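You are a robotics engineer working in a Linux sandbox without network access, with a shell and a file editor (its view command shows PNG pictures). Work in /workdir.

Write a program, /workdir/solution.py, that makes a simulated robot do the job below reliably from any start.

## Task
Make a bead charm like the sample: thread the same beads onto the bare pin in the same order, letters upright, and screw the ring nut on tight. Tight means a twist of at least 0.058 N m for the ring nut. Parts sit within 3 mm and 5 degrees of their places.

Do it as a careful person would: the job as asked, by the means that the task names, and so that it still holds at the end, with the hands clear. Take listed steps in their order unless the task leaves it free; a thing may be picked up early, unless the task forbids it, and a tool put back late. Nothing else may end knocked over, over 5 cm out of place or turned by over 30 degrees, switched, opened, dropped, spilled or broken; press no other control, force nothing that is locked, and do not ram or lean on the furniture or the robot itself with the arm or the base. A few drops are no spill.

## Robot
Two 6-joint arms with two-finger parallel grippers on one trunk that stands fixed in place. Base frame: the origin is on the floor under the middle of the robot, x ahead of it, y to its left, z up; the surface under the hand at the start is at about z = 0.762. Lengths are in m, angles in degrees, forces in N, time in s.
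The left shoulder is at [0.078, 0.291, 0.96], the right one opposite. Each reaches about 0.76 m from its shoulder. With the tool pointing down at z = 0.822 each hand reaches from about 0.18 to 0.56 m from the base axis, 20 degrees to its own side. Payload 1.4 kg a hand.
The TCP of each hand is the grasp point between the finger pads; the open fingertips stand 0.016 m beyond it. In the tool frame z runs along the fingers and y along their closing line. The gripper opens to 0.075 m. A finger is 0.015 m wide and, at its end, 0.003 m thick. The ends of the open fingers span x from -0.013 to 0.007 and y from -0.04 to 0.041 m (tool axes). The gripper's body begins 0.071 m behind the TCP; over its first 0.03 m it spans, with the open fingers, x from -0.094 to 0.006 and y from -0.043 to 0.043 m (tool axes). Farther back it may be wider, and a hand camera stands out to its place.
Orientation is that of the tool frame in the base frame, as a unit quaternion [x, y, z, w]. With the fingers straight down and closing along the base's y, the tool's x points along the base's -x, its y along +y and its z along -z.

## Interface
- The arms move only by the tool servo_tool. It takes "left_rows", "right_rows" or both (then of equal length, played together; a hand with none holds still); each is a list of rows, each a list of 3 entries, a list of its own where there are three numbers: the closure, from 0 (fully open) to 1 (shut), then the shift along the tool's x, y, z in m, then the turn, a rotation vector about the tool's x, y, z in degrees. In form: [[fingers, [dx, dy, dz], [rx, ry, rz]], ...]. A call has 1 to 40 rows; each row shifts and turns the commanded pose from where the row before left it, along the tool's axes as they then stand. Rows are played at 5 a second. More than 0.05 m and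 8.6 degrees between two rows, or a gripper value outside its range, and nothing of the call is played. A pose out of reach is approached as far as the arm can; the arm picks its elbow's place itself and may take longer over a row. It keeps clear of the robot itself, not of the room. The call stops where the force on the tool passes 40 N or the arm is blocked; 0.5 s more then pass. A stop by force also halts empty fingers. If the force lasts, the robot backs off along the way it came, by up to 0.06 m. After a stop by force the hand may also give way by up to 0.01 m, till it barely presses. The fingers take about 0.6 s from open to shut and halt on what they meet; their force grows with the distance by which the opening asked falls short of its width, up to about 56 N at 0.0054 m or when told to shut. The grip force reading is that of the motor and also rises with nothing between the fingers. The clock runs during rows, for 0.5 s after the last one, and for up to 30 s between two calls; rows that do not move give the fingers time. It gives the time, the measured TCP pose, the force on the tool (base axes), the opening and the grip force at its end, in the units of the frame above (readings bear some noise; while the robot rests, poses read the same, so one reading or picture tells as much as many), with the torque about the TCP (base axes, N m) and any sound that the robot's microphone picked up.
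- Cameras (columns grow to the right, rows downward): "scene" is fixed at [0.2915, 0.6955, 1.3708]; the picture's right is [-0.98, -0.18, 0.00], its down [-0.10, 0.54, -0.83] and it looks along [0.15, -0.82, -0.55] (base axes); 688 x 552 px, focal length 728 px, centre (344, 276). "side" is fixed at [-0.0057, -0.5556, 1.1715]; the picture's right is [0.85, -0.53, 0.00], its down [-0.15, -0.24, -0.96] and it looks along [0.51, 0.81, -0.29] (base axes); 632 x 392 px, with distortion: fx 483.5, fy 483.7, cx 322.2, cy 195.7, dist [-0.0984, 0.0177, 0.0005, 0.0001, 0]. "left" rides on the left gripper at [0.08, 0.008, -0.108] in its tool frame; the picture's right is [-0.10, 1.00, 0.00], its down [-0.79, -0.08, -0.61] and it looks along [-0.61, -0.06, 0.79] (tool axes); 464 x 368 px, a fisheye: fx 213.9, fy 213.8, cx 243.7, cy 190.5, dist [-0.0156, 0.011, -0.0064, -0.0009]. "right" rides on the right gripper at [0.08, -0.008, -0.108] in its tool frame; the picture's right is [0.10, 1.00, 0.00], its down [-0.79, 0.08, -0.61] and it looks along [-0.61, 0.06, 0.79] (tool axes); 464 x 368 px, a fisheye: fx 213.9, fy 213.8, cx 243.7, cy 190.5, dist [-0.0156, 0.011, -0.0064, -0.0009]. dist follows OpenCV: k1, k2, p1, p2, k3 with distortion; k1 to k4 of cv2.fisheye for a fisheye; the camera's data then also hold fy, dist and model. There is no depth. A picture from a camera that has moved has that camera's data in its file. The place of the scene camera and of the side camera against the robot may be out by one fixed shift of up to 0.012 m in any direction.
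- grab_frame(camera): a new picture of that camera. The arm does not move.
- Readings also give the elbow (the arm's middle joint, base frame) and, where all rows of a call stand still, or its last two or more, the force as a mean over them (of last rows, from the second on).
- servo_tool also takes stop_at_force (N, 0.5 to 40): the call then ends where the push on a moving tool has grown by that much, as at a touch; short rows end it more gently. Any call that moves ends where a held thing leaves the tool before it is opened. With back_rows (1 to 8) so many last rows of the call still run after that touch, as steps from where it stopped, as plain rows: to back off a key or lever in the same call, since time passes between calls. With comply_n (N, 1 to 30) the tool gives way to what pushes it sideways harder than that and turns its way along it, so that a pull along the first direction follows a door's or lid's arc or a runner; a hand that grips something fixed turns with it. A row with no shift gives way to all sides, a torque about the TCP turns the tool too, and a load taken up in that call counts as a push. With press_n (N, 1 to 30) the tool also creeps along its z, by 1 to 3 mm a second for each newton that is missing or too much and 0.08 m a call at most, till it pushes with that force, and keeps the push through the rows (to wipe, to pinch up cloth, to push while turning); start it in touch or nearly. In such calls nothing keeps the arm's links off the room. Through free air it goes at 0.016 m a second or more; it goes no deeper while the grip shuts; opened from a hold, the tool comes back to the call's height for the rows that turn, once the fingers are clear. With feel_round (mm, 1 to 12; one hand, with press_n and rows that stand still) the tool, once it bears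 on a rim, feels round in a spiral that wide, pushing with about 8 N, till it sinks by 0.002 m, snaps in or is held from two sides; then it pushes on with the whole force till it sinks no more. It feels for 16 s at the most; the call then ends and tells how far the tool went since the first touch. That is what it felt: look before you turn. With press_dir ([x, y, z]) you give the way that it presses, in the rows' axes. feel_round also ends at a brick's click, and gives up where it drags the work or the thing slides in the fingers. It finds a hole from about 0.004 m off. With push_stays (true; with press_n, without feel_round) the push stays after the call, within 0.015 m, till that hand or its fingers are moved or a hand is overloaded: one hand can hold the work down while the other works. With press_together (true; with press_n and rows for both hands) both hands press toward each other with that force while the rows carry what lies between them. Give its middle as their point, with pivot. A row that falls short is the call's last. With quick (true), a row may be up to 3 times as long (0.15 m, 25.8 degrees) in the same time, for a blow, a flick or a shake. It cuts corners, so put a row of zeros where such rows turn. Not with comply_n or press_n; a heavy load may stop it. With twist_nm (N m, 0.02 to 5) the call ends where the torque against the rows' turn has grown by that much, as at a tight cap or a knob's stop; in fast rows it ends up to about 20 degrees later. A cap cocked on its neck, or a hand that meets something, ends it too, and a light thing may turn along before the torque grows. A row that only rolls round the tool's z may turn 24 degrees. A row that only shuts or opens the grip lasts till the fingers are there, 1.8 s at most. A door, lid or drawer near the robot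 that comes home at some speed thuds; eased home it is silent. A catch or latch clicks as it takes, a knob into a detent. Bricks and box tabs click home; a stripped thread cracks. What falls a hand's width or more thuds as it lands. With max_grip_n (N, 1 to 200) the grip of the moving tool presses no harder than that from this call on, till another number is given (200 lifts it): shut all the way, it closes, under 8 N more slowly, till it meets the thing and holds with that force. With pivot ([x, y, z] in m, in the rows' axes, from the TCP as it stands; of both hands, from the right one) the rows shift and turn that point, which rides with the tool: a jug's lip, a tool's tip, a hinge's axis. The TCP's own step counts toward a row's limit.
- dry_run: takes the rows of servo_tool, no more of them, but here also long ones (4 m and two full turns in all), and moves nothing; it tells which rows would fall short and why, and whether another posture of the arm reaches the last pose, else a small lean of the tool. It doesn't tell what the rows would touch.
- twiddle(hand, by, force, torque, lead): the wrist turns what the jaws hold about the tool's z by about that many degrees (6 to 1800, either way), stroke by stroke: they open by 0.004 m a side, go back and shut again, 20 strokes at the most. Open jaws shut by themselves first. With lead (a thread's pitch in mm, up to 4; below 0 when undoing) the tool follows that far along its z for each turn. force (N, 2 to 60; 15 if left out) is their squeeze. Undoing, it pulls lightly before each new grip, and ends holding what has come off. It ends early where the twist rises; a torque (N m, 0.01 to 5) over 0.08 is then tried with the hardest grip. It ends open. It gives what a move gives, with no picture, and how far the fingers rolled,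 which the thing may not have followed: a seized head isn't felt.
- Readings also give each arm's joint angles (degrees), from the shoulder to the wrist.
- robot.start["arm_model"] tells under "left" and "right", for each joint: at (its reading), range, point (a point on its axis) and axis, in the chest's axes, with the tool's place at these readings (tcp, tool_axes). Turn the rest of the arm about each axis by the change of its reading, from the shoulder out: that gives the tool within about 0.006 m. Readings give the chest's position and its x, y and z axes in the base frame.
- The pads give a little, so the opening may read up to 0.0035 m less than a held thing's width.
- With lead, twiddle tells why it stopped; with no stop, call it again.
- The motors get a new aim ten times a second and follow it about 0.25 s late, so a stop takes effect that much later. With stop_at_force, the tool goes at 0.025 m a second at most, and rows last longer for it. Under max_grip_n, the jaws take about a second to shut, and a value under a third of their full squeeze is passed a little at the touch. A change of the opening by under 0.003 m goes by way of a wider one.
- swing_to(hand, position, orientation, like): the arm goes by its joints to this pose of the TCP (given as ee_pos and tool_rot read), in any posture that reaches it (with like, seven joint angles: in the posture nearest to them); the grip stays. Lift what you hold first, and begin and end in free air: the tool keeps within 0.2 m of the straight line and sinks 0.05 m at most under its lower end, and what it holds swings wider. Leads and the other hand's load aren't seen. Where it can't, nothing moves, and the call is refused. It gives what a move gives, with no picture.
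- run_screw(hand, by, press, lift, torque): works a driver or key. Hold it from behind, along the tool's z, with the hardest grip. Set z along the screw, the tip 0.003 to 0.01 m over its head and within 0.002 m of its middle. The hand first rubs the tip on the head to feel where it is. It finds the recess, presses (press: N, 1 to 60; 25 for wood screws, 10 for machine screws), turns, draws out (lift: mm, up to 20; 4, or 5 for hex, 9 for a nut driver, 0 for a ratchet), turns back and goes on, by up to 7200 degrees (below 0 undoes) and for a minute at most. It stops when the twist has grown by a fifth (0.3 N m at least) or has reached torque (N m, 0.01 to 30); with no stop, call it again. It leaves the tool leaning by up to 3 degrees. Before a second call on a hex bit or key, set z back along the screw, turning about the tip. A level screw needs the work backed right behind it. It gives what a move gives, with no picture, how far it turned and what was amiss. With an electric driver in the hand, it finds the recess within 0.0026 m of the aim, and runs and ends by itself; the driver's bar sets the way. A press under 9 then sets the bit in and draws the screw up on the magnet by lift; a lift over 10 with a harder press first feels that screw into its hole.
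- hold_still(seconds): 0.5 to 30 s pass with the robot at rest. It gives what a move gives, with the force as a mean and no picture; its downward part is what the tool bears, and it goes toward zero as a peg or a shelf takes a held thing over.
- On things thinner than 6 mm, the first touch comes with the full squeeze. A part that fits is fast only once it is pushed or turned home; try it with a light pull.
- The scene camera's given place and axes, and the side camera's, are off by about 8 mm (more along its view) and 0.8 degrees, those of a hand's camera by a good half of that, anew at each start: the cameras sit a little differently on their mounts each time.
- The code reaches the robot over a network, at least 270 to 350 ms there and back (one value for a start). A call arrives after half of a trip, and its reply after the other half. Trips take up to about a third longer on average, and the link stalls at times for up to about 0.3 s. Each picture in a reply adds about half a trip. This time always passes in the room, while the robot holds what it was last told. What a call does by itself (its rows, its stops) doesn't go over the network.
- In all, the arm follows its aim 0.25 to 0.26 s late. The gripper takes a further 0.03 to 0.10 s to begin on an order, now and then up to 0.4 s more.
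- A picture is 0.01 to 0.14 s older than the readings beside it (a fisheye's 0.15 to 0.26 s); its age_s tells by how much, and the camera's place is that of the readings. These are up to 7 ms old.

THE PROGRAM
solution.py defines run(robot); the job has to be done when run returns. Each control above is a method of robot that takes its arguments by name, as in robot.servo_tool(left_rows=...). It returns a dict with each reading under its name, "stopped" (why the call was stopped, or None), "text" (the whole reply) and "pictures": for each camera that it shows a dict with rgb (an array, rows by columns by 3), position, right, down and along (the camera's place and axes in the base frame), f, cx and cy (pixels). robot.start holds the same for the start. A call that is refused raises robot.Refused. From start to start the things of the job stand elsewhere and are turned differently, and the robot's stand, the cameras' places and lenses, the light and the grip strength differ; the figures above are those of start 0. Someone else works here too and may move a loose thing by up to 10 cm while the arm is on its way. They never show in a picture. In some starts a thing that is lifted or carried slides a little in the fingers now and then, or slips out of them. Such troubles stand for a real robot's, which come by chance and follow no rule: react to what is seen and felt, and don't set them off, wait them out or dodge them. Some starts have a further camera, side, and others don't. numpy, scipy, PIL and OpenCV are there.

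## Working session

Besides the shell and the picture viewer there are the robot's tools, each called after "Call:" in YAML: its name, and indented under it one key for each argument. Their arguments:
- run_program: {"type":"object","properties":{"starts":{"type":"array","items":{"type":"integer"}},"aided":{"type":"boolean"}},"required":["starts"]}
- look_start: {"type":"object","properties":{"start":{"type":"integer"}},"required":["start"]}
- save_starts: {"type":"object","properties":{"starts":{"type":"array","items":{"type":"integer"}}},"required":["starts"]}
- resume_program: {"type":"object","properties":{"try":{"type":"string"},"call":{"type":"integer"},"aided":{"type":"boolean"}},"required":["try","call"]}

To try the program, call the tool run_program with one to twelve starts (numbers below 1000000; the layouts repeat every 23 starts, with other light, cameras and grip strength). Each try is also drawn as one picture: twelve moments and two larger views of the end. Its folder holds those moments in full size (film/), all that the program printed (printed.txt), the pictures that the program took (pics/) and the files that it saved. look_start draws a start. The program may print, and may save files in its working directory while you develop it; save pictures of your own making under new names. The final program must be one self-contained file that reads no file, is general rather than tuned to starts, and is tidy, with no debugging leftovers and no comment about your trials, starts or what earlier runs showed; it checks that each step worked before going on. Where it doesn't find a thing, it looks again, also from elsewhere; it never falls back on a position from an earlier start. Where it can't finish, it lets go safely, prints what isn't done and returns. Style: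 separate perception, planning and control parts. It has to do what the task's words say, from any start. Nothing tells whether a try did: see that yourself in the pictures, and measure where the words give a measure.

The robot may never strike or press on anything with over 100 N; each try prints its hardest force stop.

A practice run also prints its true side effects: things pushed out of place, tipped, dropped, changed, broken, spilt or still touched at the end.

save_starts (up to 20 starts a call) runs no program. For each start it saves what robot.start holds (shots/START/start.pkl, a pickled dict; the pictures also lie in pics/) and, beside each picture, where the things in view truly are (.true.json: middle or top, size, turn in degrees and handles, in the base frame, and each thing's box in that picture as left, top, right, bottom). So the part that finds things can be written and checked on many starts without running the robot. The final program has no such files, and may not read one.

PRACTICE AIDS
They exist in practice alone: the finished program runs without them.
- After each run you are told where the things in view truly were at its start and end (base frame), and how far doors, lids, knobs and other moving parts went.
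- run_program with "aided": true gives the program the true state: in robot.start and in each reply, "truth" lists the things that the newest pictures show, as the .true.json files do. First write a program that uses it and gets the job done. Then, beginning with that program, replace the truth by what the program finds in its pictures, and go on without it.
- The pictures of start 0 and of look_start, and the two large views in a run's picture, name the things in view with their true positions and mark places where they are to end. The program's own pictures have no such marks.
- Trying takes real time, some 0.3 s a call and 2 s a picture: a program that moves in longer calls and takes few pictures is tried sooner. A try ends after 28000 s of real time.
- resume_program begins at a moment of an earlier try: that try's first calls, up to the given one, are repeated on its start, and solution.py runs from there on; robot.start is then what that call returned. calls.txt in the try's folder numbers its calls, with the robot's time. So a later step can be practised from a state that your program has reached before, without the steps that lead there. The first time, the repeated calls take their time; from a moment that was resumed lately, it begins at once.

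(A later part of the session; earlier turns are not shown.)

```bash
cd /workdir && sed -n 1,50p runs/025_start9/notes.txt | cut -c1-150
```

```text
 read btEKAMwp 0.24
survey t 42.40 tip 7.8,15.9 btEKAMwp things 15 missing []
== black disc bead t 42.40 cpu 34
 plan L az 80 lean 40 eff 40 cost 1.6 at 448.2,350.6,768.7 err -1.8,12.6,0.7 y-0 t0 / y104 t0 B 0.85
 plan L az 80 lean 40 eff 40 cost 1.7 at 449.1,350.6,768.0 err -0.9,12.6,-0.0 y-0 t0 / y104 t0 B 0.92
  follow True err -0.9,12.6,-0.0 y-0 t0 B 0.91
  follow True err -0.9,12.6,-0.0 y-0 t0 B 0.89
  held 0.8,-0.1,0.9 turn 0 t0 / y105 t0 B 0.75 cost 194.0,163.0 ang 16 op 24.60
  held -0.9,0.2,-1.0 turn 0 t0 / y105 t1 B 0.98 cost 48.0,42.0 ang 3 op 24.60
  watch d 273 aside 81 off -0.2,0.2,0.1 clar 0.99
   gap hove 3.1,1.4,18.4 err 0.4,-0.1,0.4 slide 1.0 swiv 0 t1 y-5 t3 pin t0  n 49
  aim 0.0
   gap line 0.7,-1.3,3.1 err 1.1,0.1,0.1 slide 0.1 swiv 0 t1 y-6 t2 pin t0  n 58
   gap line 0.8,0.7,6.4 err 1.4,-0.2,-0.6 slide 0.0 swiv 0 t1 y-6 t2 pin t0  n 67
   gap line 0.3,0.7,3.9 err 1.7,0.4,-0.1 slide 0.1 swiv 0 t1 y-5 t2 pin t0  n 70
   gap thre 0.6,0.8,-0.9 err 2.1,0.5,-0.9 slide 0.0 swiv 0 t1 y-6 t2 pin t0  n 73
  aim 0.4
   gap line -1.1,0.2,3.5 err 1.7,-0.5,-1.5 slide 0.0 swiv 0 t1 y-6 t2 pin t0  n 83
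   gap line 0.0,0.2,5.0 err 2.8,-0.5,-1.0 slide 0.0 swiv 0 t1 y-5 t2 pin t0  n 92
   gap thre 0.1,0.2,-1.6 err 2.5,0.4,-1.6 slide 0.1 swiv 0 t1 y-5 t2 pin t0  n 95
  aim 0.7
   gap line -0.5,0.4,3.7 err 2.3,-0.3,-1.3 slide 0.0 swiv 0 t1 y-5 t2 pin t0  n 102
   gap line 0.2,0.2,5.2 err 3.0,-0.6,-1.8 slide 0.0 swiv 0 t1 y-5 t2 pin t0  n 108
   gap line -0.4,0.3,3.7 err 3.3,0.1,-2.3 slide 0.0 swiv 0 t1 y-5 t2 pin t0  n 111
   gap line -0.1,-0.5,4.2 err 3.1,0.2,-1.8 slide 0.0 swiv 0 t1 y-5 t2 pin t0  n 116
   gap thre 0.9,-1.2,-2.2 err 2.8,-0.2,-2.2 slide 0.1 swiv 0 t1 y-6 t2 pin t0  n 119
  aim 1.1
   gap line -1.1,-1.6,4.6 err 2.9,-0.4,-1.4 slide 0.1 swiv 0 t1 y-5 t2 pin t0  n 126
   gap line -0.6,-1.1,3.8 err 3.4,0.1,-2.2 slide 0.1 swiv 0 t1 y-5 t2 pin t0  n 133
   gap line -1.4,0.2,5.8 err 3.7,-0.4,-2.2 slide 0.0 swiv 0 t0 y-5 t2 pin t0  n 142
   gap thre -0.5,0.5,-2.1 err 3.8,-0.6,-2.1 slide 0.1 swiv 0 t1 y-5 t2 pin t0  n 145
  aim 1.3
   gap line -1.4,0.9,4.1 err 3.7,0.3,-1.9 slide 0.1 swiv 0 t1 y-5 t2 pin t0  n 155
   gap line 0.2,0.4,2.1 err 3.9,0.2,-2.9 slide 1.4 swiv 0 t1 y0 t7 pin t0  n 162
   gap line -0.1,-2.3,6.8 err 3.4,-0.2,-2.2 slide 0.0 swiv 0 t0 y0 t7 pin t0  n 171
   gap line -0.8,-1.9,4.3 err 4.1,-0.2,-2.7 slide 0.1 swiv 0 t0 y0 t7 pin t0  n 179
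   gap thre -1.1,-2.5,-2.7 err 3.8,-0.7,-2.7 slide 0.1 swiv 0 t1 y0 t7 pin t0 LOST n 182
   gap thre 4.0,-2.5,-2.5 err 6.6,-0.9,-2.5 slide 0.1 swiv 0 t1 y0 t7 pin t2  n 185
  aim 1.6
   gap line -3.5,-0.5,0.6 err 3.8,-0.9,-2.4 slide 0.2 swiv 0 t1 y0 t8 pin t0  n 195
   gap line -1.1,-0.0,4.4 err 3.9,-0.6,-2.6 slide 0.2 swiv 0 t1 y0 t8 pin t0  n 204
   gap line -0.9,-0.3,4.3 err 4.1,-0.8,-2.7 slide 0.1 swiv 0 t1 y0 t8 pin t0  n 208
   gap line -0.8,-0.3,4.4 err 4.3,-0.8,-2.6 slide 0.1 swiv 0 t1 y0 t8 pin t0  n 211
  held 0.0,0.3,0.0 turn 8 t8 / y0 t8 B 0.95 cost 118.0,63.0 ang 8 op 23.40
   gap thre 0.4,0.6,-1.9 err 4.0,-0.4,-2.0 slide 0.1 swiv 0 t8 y0 t8 pin t0  n 214
   gap hove 0.9,-4.1,16.5 err 4.6,-0.6,-1.5 slide 0.5 swiv 0 t0 y-1 t2 pin t0  n 218
  aim 1.8
   gap line 1.2,-0.8,3.1 err 4.5,-0.1,-1.9 slide 0.2 swiv 0 t2 y0 t4 pin t0  n 224
   gap line -1.0,-1.2,5.5 err 4.6,-0.3,-1.5 slide 0.1 swiv 0 t2 y0 t4 pin t0  n 233
   gap thre -0.4,-1.2,-1.6 err 4.4,-0.8,-1.6 slide 0.0 swiv 0 t3 y0 t5 pin t0  n 236
```

```bash
cd /workdir && wc -l src/*.py && cat src/00_head.py src/10_known.py
```

```text
   111 src/00_head.py
   143 src/10_known.py
    75 src/12_arm.py
   203 src/20_view.py
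   392 src/24_match.py
   142 src/30_gauge.py
   342 src/32_chart.py
   375 src/40_plan.py
   169 src/50_control.py
   464 src/60_job.py
  2416 total
"""Copy a sample bead charm: thread its beads onto the bare pin and screw the ring nut on.

The file has four parts: what is known beforehand, perception, planning and control; the job
at the end ties them together.  Lengths are in m and angles in degrees, in the base frame.
"""
from contextlib import suppress
from dataclasses import dataclass, field, replace
from functools import cached_property, partial
from itertools import islice, permutations, product
from operator import itemgetter

import cv2
import numpy as np
from scipy import ndimage
from scipy.linalg import block_diag
from scipy.optimize import least_squares
from scipy.spatial.transform import Rotation

# ======================================================================================
# Geometry
# ======================================================================================

MM = 0.001
EX, EY, UP = np.eye(3)


def unit(v):
    return v / np.maximum(np.linalg.norm(v, axis=-1, keepdims=True), 1e-12)


def norm(v):
    return float(np.linalg.norm(v))


def from_rotvec(v):
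    return Rotation.from_rotvec(np.reshape(v, (-1, 3)), degrees=True).as_matrix().reshape(np.shape(v) + (3,))


def to_rotvec(R):
    return Rotation.from_matrix(R).as_rotvec(degrees=True)


def turn(axis, degrees):
    return from_rotvec(np.multiply.outer(degrees, axis))


def angle_between(a, b):
    return float(np.degrees(np.arccos(np.clip(unit(a) @ unit(b), -1, 1))))


def shortest_turn(a, b):
    """The smallest rotation that takes direction a to direction b."""
    axis = np.cross(a, b)
    return turn(unit(axis if norm(axis) > 1e-9 else np.cross(a, [0.6, 0.8, 0.0])), angle_between(a, b))


def heading(v):
    return float(np.degrees(np.arctan2(v[1], v[0])))


def level(azimuth):
    return turn(UP, azimuth) @ EX


def wrap(angle, period=360.0):
    return (angle + period / 2) % period - period / 2


def tool_frame(azimuth, lean, roll=0):
    """Tool axes with the fingers leaning from straight down toward the azimuth, and a closing line that rises by `roll`."""
    return turn(UP, azimuth) @ turn(EX, roll) @ turn(EY, -np.asarray(lean)) @ np.diag([-1.0, 1.0, -1.0])


def azimuth_of(pose):
    return np.degrees(np.arctan2(-pose.R[..., 0, 1], pose.R[..., 1, 1]))


@dataclass
class Pose:
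    """A place and an orientation, or a stack of them."""
    p: np.ndarray
    R: np.ndarray = field(default_factory=lambda: np.eye(3))

    def __matmul__(self, other):
        return Pose(self.p + (self.R @ other.p[..., None])[..., 0], self.R @ other.R)

    def __getitem__(self, index):
        return Pose(self.p[index], self.R[index])

    def inverse(self):
        back = np.swapaxes(self.R, -1, -2)
        return Pose(-(back @ self.p[..., None])[..., 0], back)

    def apply(self, points):
        return np.asarray(points) @ np.swapaxes(self.R, -1, -2) + (self.p[:, None] if self.p.ndim > 1 else self.p)

    def shifted(self, by):
        return Pose(self.p + by, self.R)

    def turned(self, R, about):
        return Pose(about + R @ (self.p - about), R @ self.R)

    def toward(self, other, share):
        return Pose(self.p + np.multiply.outer(share, other.p - self.p),
                    turn(to_rotvec(other.R @ self.R.T), share) @ self.R)

    @property
    def axis(self):
        return self.R[..., 2]


# ======================================================================================
# Known beforehand: the kit's parts
# ======================================================================================

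TABLE_Z = 0.762
BOARD_Z = TABLE_Z + 6 * MM
COLLAR_Z = TABLE_Z + 25 * MM
PIN_FOOT_Z = TABLE_Z + 28 * MM
PIN_TIP_Z = TABLE_Z + 174 * MM
SAMPLE_FOOT_Z = TABLE_Z + 37 * MM
STACK_LENGTH = 137 * MM
CRUISE_Z = TABLE_Z + 270 * MM
PIN_RADIUS = 2.4 * MM
THREAD_RADIUS, THREAD_LENGTH, THREAD_PITCH = 2 * MM, 11 * MM, 0.8 * MM
NUT_SET_Z = PIN_TIP_Z + 13 * MM
RING_MIDDLE, RING_RADIUS, WIRE_RADIUS = 6.2 * MM * UP, 9.3 * MM, 2.1 * MM


def lathe(profile, count=20):
    """Points on a body of revolution, from pairs of radius and height in mm."""
    radii, heights = np.transpose(profile)
    return MM * (level(np.arange(count) * 360 / count) * radii[:, None, None] + heights[:, None, None] * UP).reshape(-1, 3)


def on_ends(radius, height, ends=(-1, 1)):
    """Round marks on a part's ends, each as an outward normal and a stack of convex polygons."""
    return tuple((end * UP, lathe([(radius, end * height / 2)], 14)[None]) for end in ends)


def on_cube(polygons, ends=()):
    """Flat polygons, in mm from the middle of a face, as marks on the four sides of a letter bead."""
    turns = [turn(UP, azimuth) for azimuth in (0, 90, 180, 270)] + [turn(EY, -90 * end) for end in ends]
    return tuple((R @ EX, MM * np.insert(np.array(polygons, float), 0, 9, axis=-1) @ R.T) for R in turns)


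@dataclass(frozen=True, eq=False)
class Shape:
    """A part's form about its middle, with z along its hole: convex pieces, a wire's middle line and flat faces."""
    name: str
    height: float
    width: float
    pieces: tuple
    wire: np.ndarray = None
    faces: tuple = ()
    centroid: np.ndarray = field(default_factory=lambda: np.zeros(3))

    @classmethod
    def turned(cls, name, *profile, faces=()):
        """A bead with equal ends, from the upper half of its profile."""
        points = lathe(np.vstack([profile, np.multiply(profile, (1, -1))]))
        return cls(name, 2 * profile[0][1] * MM, 2 * profile[-1][0] * MM, (points,), faces=faces)

    @cached_property
    def points(self):
        if self.wire is None:
            return np.vstack(self.pieces)
        return np.vstack([*self.pieces, (self.wire[:, None] + WIRE_RADIUS * np.r_[np.eye(3), -np.eye(3)]).reshape(-1, 3)])

    @cached_property
    def radius(self):
        return np.linalg.norm(self.points, axis=1).max()

    @property
    def foot(self):
        return -self.height / 2 * UP

    @property
    def handle(self):
        """Where the fingers hold it."""
        return RING_MIDDLE if self.wire is not None else np.zeros(3)

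    @property
    def is_round(self):
        """Whether it is the same all round and either way up."""
        return self.name in ("disc", "round", "barrel")

    def depth(self, R):
        """How far the part reaches below its middle when it is turned like this."""
        return -(self.points @ R[2]).min()


DISC = Shape.turned("disc", (7.3, 6), (9.3, 5.2), (11.6, 3.7), (12.6, 1.8), (13, 0))
ROUND = Shape.turned("round", (5.1, 9.5), (7.7, 7.6), (9.6, 5.2), (10.6, 2.7), (11, 0))
BARREL = Shape.turned("barrel", (7, 11), (8, 8.8), (8.9, 6), (9.35, 3), (9.5, 0), faces=on_ends(7, 22))
CUBE = Shape("letter", 18 * MM, 18 * MM,
             (MM * np.vstack([(7.3 + 1.7 * unit(np.indices((2, 2, 2)).T.reshape(-1, 3))) * corner
                              for corner in product((-1, 1), repeat=3)]),),
             faces=on_cube([[(-8.3, -8.3), (8.3, -8.3), (8.3, 8.3), (-8.3, 8.3)]], ends=(-1, 1)))
NUT = Shape("nut", 35 * MM, 23 * MM, (lathe([(8, -17.5), (8, -7)]), lathe([(8, -7), (3.1, -2)])),
            RING_MIDDLE + RING_RADIUS * turn(EY, np.arange(0, 360, 9)) @ EX, centroid=-4.5 * MM * UP)

# log(R/G), log(B/G) and log brightness, each against that of the table top
COLOURS = {
    "black": (-0.22, 0.31, -0.85), "white": (-0.23, 0.27, 0.45), "teal": (-0.92, 0.25, -0.50),
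    "green": (-0.76, -0.28, -0.30), "yellow": (-0.11, -0.66, 0.10), "orange": (0.28, -0.34, -0.15),
    "pink": (0.18, 0.48, 0.15), "purple": (0.13, 0.88, -0.20), "red": (0.69, 0.40, -0.35),
    "blue": (-0.65, 0.90, -0.50), "gold": (0.06, -0.55, -0.20),
}
WOOD, BOARD, PAPER = (0.0, 0.0, 0.0), (-0.27, 0.35, 0.0), (-0.14, 0.39, 0.48)
HUES = {name: ("warm" if name in ("yellow", "orange", "gold") else name) for name in COLOURS}

# The two ends of each stroke of a letter, in mm from the middle of a face
LETTERS = {
    "A": [(-2.8, -6, -0.7, 6.4), (2.8, -6, 0.7, 6.4), (-0.8, -2.7, 0.8, -2.7)],
    "E": [(-1.7, -6, -1.7, 6.4), (-0.6, 5.3, 2.7, 5.3), (-0.4, 0.2, 2.5, 0.2), (-0.4, -5, 2.7, -5)],
    "K": [(-2.1, -6, -2.1, 6.6), (-0.2, 0.5, 2.2, 6.6), (0.3, 1, 2.6, -5.8)],
    "M": [(-4.1, -6.2, -4, 6.4), (4.2, -6.2, 4, 6.4), (-2.4, 6.4, -0.1, -6), (2.4, 6.4, 0.2, -6)],
    "T": [(-3, 5.5, 3, 5.5), (0, 4.4, 0, -5.8)],
}


@dataclass(frozen=True, eq=False)
class Kind:
    colour: str
    shape: Shape
    letter: str = ""

    def __str__(self):
        return "ring nut" if self.shape is NUT else f"{self.colour} {self.shape.name} bead"

    @cached_property
    def dark_marks(self):
        """The holes and the letters."""
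        holes = on_ends(3, self.shape.height / MM, (-1,) if self.shape is NUT else (-1, 1))
        if not self.letter:
            return holes
        lines = np.reshape(LETTERS[self.letter], (-1, 2, 2))
        aside = 1.25 * unit(lines[:, 1] - lines[:, 0])[:, None, ::-1] * (1, -1)
        return holes + on_cube(np.concatenate([lines + aside, lines[:, ::-1] - aside], axis=1))


BEADS = [
    Kind("black", DISC), Kind("white", DISC), Kind("yellow", DISC), Kind("teal", BARREL), Kind("blue", BARREL),
    Kind("purple", ROUND), Kind("red", ROUND), Kind("pink", CUBE, "M"), Kind("orange", CUBE, "A"),
    Kind("yellow", CUBE, "K"), Kind("green", CUBE, "E"), Kind("white", CUBE, "T"),
]
RING_NUT = Kind("gold", NUT)


def kinds_of(hue):
    return [kind for kind in [*BEADS, RING_NUT] if HUES[kind.colour] == hue]
```

```bash
cd /workdir && cat src/60_job.py
```

```text
# ======================================================================================
# The job
# ======================================================================================

class Unfinished(Exception):
    """The job can't be finished."""


class Job:
    # For the left hand: x, y, azimuth, lean and finger opening; the varied openings serve to calibrate the camera
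    SURVEY = [(0.30, 0.28, -10, 10, 75 * MM), (0.30, 0.10, -20, 14, 30 * MM), (0.42, 0.08, -5, 35, 75 * MM),
              (0.38, 0.15, 30, 32, 10 * MM), (0.46, 0.30, -5, 35, 50 * MM), (0.44, 0.28, -65, 35, 75 * MM)]
    WIDE_SURVEY = [(0.28, 0.20, -50, 10, FULL_OPENING), (0.36, 0.05, -40, 20, FULL_OPENING), (0.50, 0.10, -10, 25, FULL_OPENING),
                   (0.42, 0.20, 50, 20, FULL_OPENING), (0.42, 0.38, 20, 20, FULL_OPENING), (0.30, 0.36, 60, 15, FULL_OPENING)]
    ATTEMPTS, PECKS, JOGS, STROKES = 10, 12, 5, 45
    CARRY_GRIP, TWIST_GRIP = 25, 12

    def __init__(self, robot):
        self.robot, self.scene = robot, Scene()
        self.hands = [Hand(robot, side, self.scene.gauge) for side in SIDES]
        self.arms = [hand.model for hand in self.hands]
        self.last_seen, self.tried_grasps = {}, []
        self.order, self.is_tight = None, False

    def do(self):
        self.survey()
        for kind in self.order:
            self.add(kind)
            self.scene.stack.append(kind)
        self.tighten(self.add(RING_NUT))
        self.check_charm()

    # ---- Getting about

    def hand_of(self, arm):
        return self.hands[self.arms.index(arm)]

    def other(self, hand):
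        return self.hands[hand is self.hands[0]]

    def obstacles(self):
        """All that stands in the way just now."""
        return Obstacles(self.scene, postures={hand.model: hand.joints for hand in self.hands})

    def travel(self, hand, joints):
        route = [joints]
        if self.scene.clutter is not None:
            opening = max(hand.opening, FULL_OPENING * (1 - hand.closure))
            route = plan_route(hand.model, self.obstacles(), hand.joints, joints, opening, hand.load.ball if hand.load else None)
        self.heed(hand.travel(route))
        if norm(hand.pose.p - hand.model.hand(joints).p) > 30 * MM:
            raise Setback("the arm was held back")

    @staticmethod
    def heed(stopped):
        if stopped:
            raise Setback(stopped)

    def park(self, hand):
        joints = resting_joints(hand.model)
        if np.abs(hand.joints - joints).max() > 6:
            self.travel(hand, joints)

    def go(self, hand, pose):
        """Take a hand to a pose, with the other hand out of the way."""
        self.park(self.other(hand))
        self.travel(hand, hand.model.joints(pose))

    def look(self, hand):
        shot = hand.shoot()
        self.scene.take_in([shot])
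        hand.play = shot.play
        return shot

    # ---- Looking round

    def sweep(self, hand, stations):
        shots, side = [], SIDES[hand.side]
        for x, y, azimuth, lean, opening in stations:
            hand.aim_fingers(opening)
            self.go(hand, Pose(np.array([x, side * y, CRUISE_Z]), tool_frame(side * azimuth, lean)))
            shots.append(hand.shoot())
        return shots

    def look_at(self, point, slope, count):
        """Shots of a point from several sides."""
        shots = []
        for arm, pose in islice(plan_views(self.arms, Obstacles(self.scene), point, slope), count):
            hand = self.hand_of(arm)
            hand.aim_fingers(FULL_OPENING)
            with suppress(Setback):
                self.go(hand, pose)
                shots.append(self.look(hand))
        return shots

    def survey(self):
        """Calibrate the cameras, find the pin and the parts, and read the sample."""
        scene, shots = self.scene, []
        for hand in self.hands:
            if hand.pose.p[2] < CRUISE_Z - 30 * MM:
                self.heed(hand.move(Pose(np.r_[hand.pose.p[:2], CRUISE_Z], tool_frame(hand.joints[0], 32))))
        for hand in self.hands:
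            own = self.sweep(hand, self.SURVEY)
            hand.model.mount = fit_mount([shot.view for shot in own], hand.model.mount)
            for shot in own:
                shot.refresh()
            shots += own
        if not scene.survey(shots):
            shots += [shot for hand in self.hands for shot in self.sweep(hand, self.WIDE_SURVEY)]
            if not scene.survey(shots):
                raise Unfinished("the bare pin wasn't found")
        order, evidence = read_stack([shot.view for shot in shots], scene.sample)
        if evidence < 0.1 or len(set(order)) < len(order):
            shots += self.look_at(scene.sample + STACK_LENGTH / 2 * UP, 25, 3)
            scene.sample = find_sample([shot.view for shot in shots])
            order, evidence = read_stack([shot.view for shot in shots], scene.sample)
        if evidence < -0.1:
            raise Unfinished("the sample couldn't be read")
        self.order = order

    def locate(self, kind):
        """A part on the table; if none is known, it is sought where it last was, and then everywhere."""
        searches = [lambda: self.look_at(self.last_seen[kind], 55, 3)] * (kind in self.last_seen)
        searches += [lambda stations=stations: [shot for hand in self.hands for shot in self.sweep(hand, stations)]
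                     for stations in (self.SURVEY, self.WIDE_SURVEY)]
        for search in searches:
            if self.scene.find(kind):
                break
            shots = search()
            self.scene.take_in(shots)
            self.scene.discover(shots, 2)
            if not self.scene.find(kind):
                self.scene.discover(shots, 1, [HUES[kind.colour]])
        if not self.scene.find(kind):
            raise Unfinished(f"the {kind} wasn't found")
        return self.scene.find(kind)

    # ---- Picking up and putting down

    def approach(self, kind):
        """Bring a hand over a part, and make sure there of what it is and how it lies."""
        scene, grasp = self.scene, None
        for _ in range(self.ATTEMPTS):
            thing = self.locate(kind)
            self.last_seen[kind] = thing.mark.place
            grasp = grasp or plan_grasp(self.arms, scene, thing, None, self.tried_grasps)
            hand = self.hand_of(grasp.arm)
            hand.aim_fingers(grasp.opening)
            self.tried_grasps.append(grasp)
            self.go(hand, grasp.pose.shifted(LOOK_HEIGHT * UP))
            shot = self.look(hand)
            scene.inspect(shot, thing)
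            if thing is not scene.find(kind):
                scene.discover([shot], 1, [thing.hue])
                grasp = None
                continue
            hand.play = shot.play
            planned = self.tried_grasps.pop()
            grasp = plan_grasp(self.arms, scene, thing, planned, self.tried_grasps)
            if planned.likeness(grasp.arm, grasp.pose) > 0.2:
                self.tried_grasps.append(grasp)
                return hand, thing, grasp
        raise Setback(f"no steady view of the {kind}")

    def follow_up(self, hand, thing):
        shot = self.look(hand)
        shows = self.scene.follow_up(shot, thing)
        hand.play = shot.play
        return shows

    def pick(self, kind):
        hand, thing, grasp = self.approach(kind)
        hand.aim_fingers(grasp.opening)
        self.heed(hand.move(grasp.pose.shifted(NEAR_HEIGHT * UP), speed=0.5))
        hand.nudge(np.zeros(3), grasp.pose.p + NEAR_HEIGHT * UP, 1.5 * MM, 3 * MM)
        if not self.follow_up(hand, thing) and sight_costs(hand.model, Obstacles(self.scene, thing), hand.pose[None], thing.pose.p) < 2:
            raise Setback(f"the {kind} is no longer between the fingers")
        grasp = grasp.brought_to(thing)
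        self.heed(hand.move(grasp.pose.shifted(2 * MM * UP), speed=0.2))
        hand.nudge(np.zeros(3), grasp.pose.p + MM * UP, 1.5 * MM, 2 * MM)
        self.follow_up(hand, thing)
        grasp = grasp.brought_to(thing)
        hand.nudge(np.zeros(3), grasp.pose.p, 1.2 * MM, 1.0 * MM)
        if hand.bears_down and hand.pose.p[2] - grasp.pose.p[2] > (1 + len(self.tried_grasps)) * MM:
            raise Setback(f"the fingers can't get down to the {kind}")
        hand.ease_off()
        hand.set_fingers(0, rows=6, max_grip_n=self.CARRY_GRIP)
        hand.load = Load(kind, gripped(kind.shape, hand.pose.inverse() @ thing.pose), grasp)
        self.scene.things.remove(thing)
        self.check_load(hand)
        self.heed(hand.move(hand.pose.shifted(50 * MM * UP), speed=0.5))
        self.check_load(hand, doubt_turn=True)
        self.tried_grasps.clear()
        return hand

    def check_load(self, hand, doubt_turn=False):
        """See how the load sits in the fingers now; gives the shot."""
        if not hand.holds:
            raise Setback(f"the {hand.load.kind} isn't held as it should be")
        load, shot = hand.load, hand.shoot()
        if load.grasp.is_square:
            load.inside = right_way_up(load.kind.shape, see_held(shot, load.kind, load.inside, doubt_turn))
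        return shot

    def let_go(self, hand):
        """Open the fingers and lift them clear."""
        hand.set_fingers(max(hand.load.grasp.opening, hand.opening + 8 * MM))
        hand.load = None
        hand.move(hand.pose.shifted(40 * MM * UP), speed=0.5)

    def set_down(self, hand):
        load, scene = hand.load, self.scene
        pose = plan_set_down(hand.model, scene, load.kind.shape, load.inside, hand.pose.p)
        self.go(hand, pose.shifted(LOOK_HEIGHT * UP))
        self.look(hand)
        self.heed(hand.move(pose.shifted(4 * MM * UP), speed=0.3))
        hand.nudge(np.zeros(3), pose.p, 5 * MM, MM)
        scene.note_put_down(load.kind, hand.pose @ load.inside)
        self.let_go(hand)

    def recover(self):
        """Get the hands empty and clear after a setback."""
        for hand in self.hands:
            if hand.load:
                self.last_seen[hand.load.kind] = np.r_[hand.pose.p[:2], Scene.BEAD_Z]
            if hand.load and hand.opening > 2 * MM and hand.pose.p[2] > TABLE_Z + 35 * MM:
                hand.move(hand.pose.shifted(30 * MM * UP), speed=0.3)
                with suppress(Setback):
                    self.set_down(hand)
            if hand.load:
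                self.let_go(hand)
            elif hand.pose.p[2] < CRUISE_Z - 60 * MM:
                hand.move(hand.pose.shifted(30 * MM * UP), speed=0.5)

    # ---- Threading

    def add(self, kind):
        """Get one more part onto the pin; gives the hand that did it."""
        was_at_pin, visits = None, 0
        for _ in range(self.ATTEMPTS):
            try:
                if was_at_pin and self.is_on_pin(was_at_pin, kind):
                    return was_at_pin
                was_at_pin, hand = None, self.pick(kind)
                if not hand.load.grasp.is_square or self.plan_threading(hand)[1] > REGRASP_COST + 8:
                    self.set_down(hand)
                    continue
                self.go(hand, self.plan_threading(hand)[0].shifted(45 * MM * UP))
                self.check_load(hand)
                was_at_pin, visits = hand, visits + 1
                watch = self.post_watch(hand, visits - 1)
                self.thread(hand, watch)
                if kind is RING_NUT:
                    self.start_nut(hand)
                    return hand
                if self.drop_bead(hand, watch):
                    return hand
            except Setback:
                if was_at_pin and was_at_pin.load and was_at_pin.holds:
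                    was_at_pin = None
                self.recover()
        raise Unfinished(f"the {kind} couldn't be put on the pin")

    def plan_threading(self, hand):
        scene, load = self.scene, hand.load
        return plan_threading(hand.model, Obstacles(scene, scene.tip), scene.tip.place, load.kind.shape, load.inside)

    def post_watch(self, hand, skip):
        """Put the other hand where its camera sees the pin's tip from aside, passing over so many of the best places."""
        scene, watcher = self.scene, self.other(hand)
        watcher.aim_fingers(FULL_OPENING)
        poses = plan_watching(watcher.model, self.obstacles(), scene.tip.place, azimuth_of(hand.pose), scene.sample)
        for pose in islice(poses, skip, skip + 4):
            self.travel(watcher, watcher.model.joints(pose))
            view = self.look(watcher).view
            tip = scene.see_tip(view, scene.tip.place, 7 * MM)
            if tip is not None:
                return Watch(view, tip, scene.is_full, scene.tip.place)
        raise Setback("the pin's tip doesn't show from aside")

    def settle_on_pin(self, hand, shot, reach):
        """Correct a hand's pose by where its shot shows the pin's tip; tells whether it does."""
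        shows = self.scene.sight_tip(shot, reach)
        self.scene.gauge.adjust([shot], (20, 8, 4))
        hand.play = shot.play
        return shows

    def hover(self, hand, watch):
        """Hold the load upright a little over the pin's tip, where both cameras see both, and take aim."""
        scene, load, azimuth = self.scene, hand.load, azimuth_of(hand.pose)
        for _ in range(4):
            self.heed(hand.move(hover_pose(load, scene.tip.place + 16 * MM * UP, azimuth), speed=0.6))
            shot = self.check_load(hand)
            scene.take_in([shot])
            if not self.settle_on_pin(hand, shot, 9 * MM) or hand.pose.apply(load.foot)[2] < PIN_TIP_Z + 11 * MM:
                continue
            watch.aim = scene.tip.place
            self.measure(hand, watch, shot)
            shot.sight(scene.tip, shot.view.pose.inverse().apply(watch.aim), 0.3 * MM, 0.7 * MM)
            scene.gauge.adjust([shot], (20, 8, 4))
            hand.play, watch.aim = shot.play, scene.tip.place
            if angle_between(hand.pose.R @ load.inside.axis, UP) < 4:
                return
        raise Setback("no clear view of the pin's tip")

    def measure(self, hand, watch, shot=None):
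        """Where the load's foot is against the pin's tip."""
        load, shot = hand.load, shot or self.check_load(hand)
        tip = self.scene.see_tip(shot.view, watch.aim, 5 * MM)
        load.inside = watch.measure(self.other(hand).shoot().view, shot, watch.aim if tip is None else tip, load.kind, load.inside)
        return hand.pose.apply(load.foot) - watch.aim

    def line_up(self, hand, watch, offset):
        """Bring the load's foot to an offset from the pin's tip; gives the offset reached."""
        for slack in (0.5, 0.6, 0.8, 1):
            hand.nudge(hand.load.foot, watch.aim + offset, 0.4 * MM, 1.5 * MM)
            gap = self.measure(hand, watch)
            if norm((gap - offset)[:2]) < slack * MM:
                break
        return gap

    def thread(self, hand, watch):
        """Set the load down on the pin's tip, a little elsewhere each time, until the pin goes into its hole."""
        shape = hand.load.kind.shape
        search = HoleSearch(shape)
        self.hover(hand, watch)
        for _ in range(self.PECKS):
            above = self.line_up(hand, watch, search.best() + 5 * MM * UP)
            hand.rise(-above[2] - 8 * MM)
            gap = self.measure(hand, watch)
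            if shape is not NUT and gap[2] < -2.5 * MM:
                hand.rise(-gap[2] - THREAD_LENGTH - 3 * MM)
                gap = self.measure(hand, watch)
            if gap[2] < -(2 if shape is NUT else 6) * MM and norm(gap[:2]) < 7 * MM:
                return
            search.missed((above + gap) / 2)
            hand.rise(7 * MM - gap[2])
            if angle_between(hand.pose.R @ hand.load.inside.axis, UP) > 8:
                self.hover(hand, watch)
        raise Setback("the pin doesn't go into the hole")

    def jog(self, hand, width):
        """Tap a bead from both sides, to free it from the shoulder below the pin's thread."""
        middle, opening = hand.pose, hand.opening
        hand.set_fingers(width + 3 * MM, rows=2)
        for side in (1, -1, 0):
            hand.move(middle.shifted(side * 4 * MM * middle.R[:, 1]), speed=0.1)
        hand.set_fingers(opening, rows=2)

    def drop_bead(self, hand, watch):
        """Let a threaded bead slide down the pin; tells whether it is seen to have done so."""
        scene, kind = self.scene, hand.load.kind
        hand.set_fingers(hand.load.grasp.opening)
        for jogs_left in range(self.JOGS, -1, -1):
            own, aside = hand.shoot().view, self.other(hand).shoot().view
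            hanging = stack_evidence([own], kind, watch.aim - THREAD_LENGTH * UP)
            is_down = stack_evidence([aside], kind, scene.stack_top) > max(hanging, 0.1)
            if is_down or not jogs_left:
                break
            self.jog(hand, kind.shape.width)
        self.last_seen[kind] = np.r_[watch.aim[:2], Scene.BEAD_Z]
        self.let_go(hand)
        return is_down

    def is_on_pin(self, hand, kind):
        """Look whether a part that has left the hand now sits on top of the stack."""
        scene = self.scene
        azimuth = heading(scene.tip.place - hand.linkage.base)
        self.go(hand, Pose(scene.tip.place + 40 * MM * UP - 55 * MM * level(azimuth), tool_frame(azimuth, 22)))
        shot = self.look(hand)
        if kind is RING_NUT:
            scene.nut_height = NUT_SET_Z
            if scene.see_nut(shot, np.arange(0, 180, 20)) is None:
                scene.nut_height = None
            return bool(scene.nut_height)
        return (stack_evidence([shot.view], kind, scene.stack_top) > 0.1
                or stack_evidence([shot.view for shot in self.look_at(scene.stack_top, 30, 2)], kind, scene.stack_top) > 0)

    # ---- The nut

    def ring(self):
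        return np.r_[self.scene.tip.place[:2], self.scene.nut_height] + RING_MIDDLE

    def twist(self, hand, by, speed, torque):
        """Turn the hand clockwise about the pin; gives why it stopped early, or None."""
        angles = -np.linspace(0, by, 30)[1:]
        swings = Pose(self.ring() + np.outer(angles / 360, THREAD_PITCH * UP), turn(UP, angles))
        poses = swings @ hand.pose.shifted(-self.ring())
        return hand.follow(hand.model.joints(poses), speed=speed, twist_nm=torque)

    def start_nut(self, hand):
        """Turn the nut onto the thread as far as the wrist goes before letting go of it."""
        self.scene.nut_height = NUT_SET_Z
        low, _ = plan_strokes(hand.model, Obstacles(self.scene, self.scene.tip), self.ring())
        self.twist(hand, np.clip(azimuth_of(hand.pose) - low, 5, 45), 0.5, 0.15)
        hand.set_fingers(STROKE_OPENING)
        hand.load = None

    def face_ring(self, hand, azimuth, guess, doubt):
        """Swing the open hand round the nut and look; gives the azimuth of the ring's plane, within `doubt` of a guess."""
        hand.follow(hand.model.joints(stroke_pose(self.ring(), np.linspace(azimuth_of(hand.pose), azimuth, 30))))
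        shot = self.look(hand)
        self.settle_on_pin(hand, shot, 5 * MM)
        ring = self.scene.see_nut(shot, guess + np.arange(-doubt, doubt + 1, 15))
        return ring if doubt and ring is not None else guess

    def tighten(self, hand):
        """Turn the nut stroke by stroke, until it sits on the beads and twice stands up to the twist."""
        low, high = plan_strokes(hand.model, Obstacles(self.scene, self.scene.tip), self.ring())
        ring, wary, refusals, misses = self.face_ring(hand, (low + high) / 2, azimuth_of(hand.pose), 90), 0, 0, 0
        for _ in range(self.STROKES):
            lag = (ring - high + 15) % 180 - 15
            start = high if lag < 60 or (lag < 100 and not wary) else high + lag - 180
            if abs(azimuth_of(hand.pose) - start) > 8:
                self.face_ring(hand, start, ring, 0)
            hand.nudge(np.zeros(3), stroke_pose(self.ring(), azimuth_of(hand.pose)).p, 1.2 * MM, 1.5 * MM)
            hand.set_fingers(0, rows=5, max_grip_n=self.TWIST_GRIP)
            gripping, start = hand.opening > 2 * MM, azimuth_of(hand.pose)
            stopped = self.twist(hand, min(start - low, 40 if wary else 180), 0.25 if wary else 0.6, 0.2 if wary else 0.15)
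            end, pried = azimuth_of(hand.pose), np.degrees(np.arcsin(np.clip((hand.opening - 3.5 * MM) / (17 * MM), 0, 1)))
            hand.set_fingers(STROKE_OPENING, rows=3)
            before, ring = ring, self.face_ring(hand, high, end + pried, 90 if not gripping else 30 * (pried > 8))
            advance = (before - ring + 30) % 180 - 30
            balked = "torque" in (stopped or "") or wrap(advance - (start - end), 180) < -25
            refusals = refusals + 1 if gripping and wary and balked and advance < 25 else 0
            wary, misses = 3 if balked else max(wary - 1, 0), 0 if gripping else misses + 1
            self.is_tight = refusals >= 2 and self.scene.nut_height + NUT.foot[2] < self.scene.stack_top[2] + 2.5 * MM
            if self.is_tight or misses > 2:
                break
        hand.rise(50 * MM)
        if not self.is_tight:
            raise Unfinished("the nut didn't come tight")

    # ---- The end

    def check_charm(self):
        foot = np.r_[self.scene.tip.place[:2], PIN_FOOT_Z]
        made, _ = read_stack([shot.view for shot in self.look_at(foot + STACK_LENGTH / 2 * UP, 25, 2)], foot)
        if made != self.order:
            raise Unfinished("the charm doesn't look like the sample: " + ", ".join(map(str, made)))

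    def clear_hands(self):
        for hand in self.hands:
            try:
                self.park(hand)
            except Setback as setback:
                print(f"The {hand.side} hand stopped short of its resting place: {setback}")

    def undone(self):
        if self.order is None:
            return ["the whole charm"]
        steps = [f"put on the {kind}" for kind in self.order[len(self.scene.stack):] + [RING_NUT] * (not self.scene.nut_height)]
        return steps + ["tighten the nut"] * (not self.is_tight)


def run(robot):
    job = Job(robot)
    try:
        job.do()
        print("The charm is made and its nut is tight.")
    except (Unfinished, Setback, robot.Refused) as trouble:
        job.recover()
        print(f"Stopped: {trouble}. Not done: {'; '.join(job.undone()) or 'the final check'}.")
    job.clear_hands()
```

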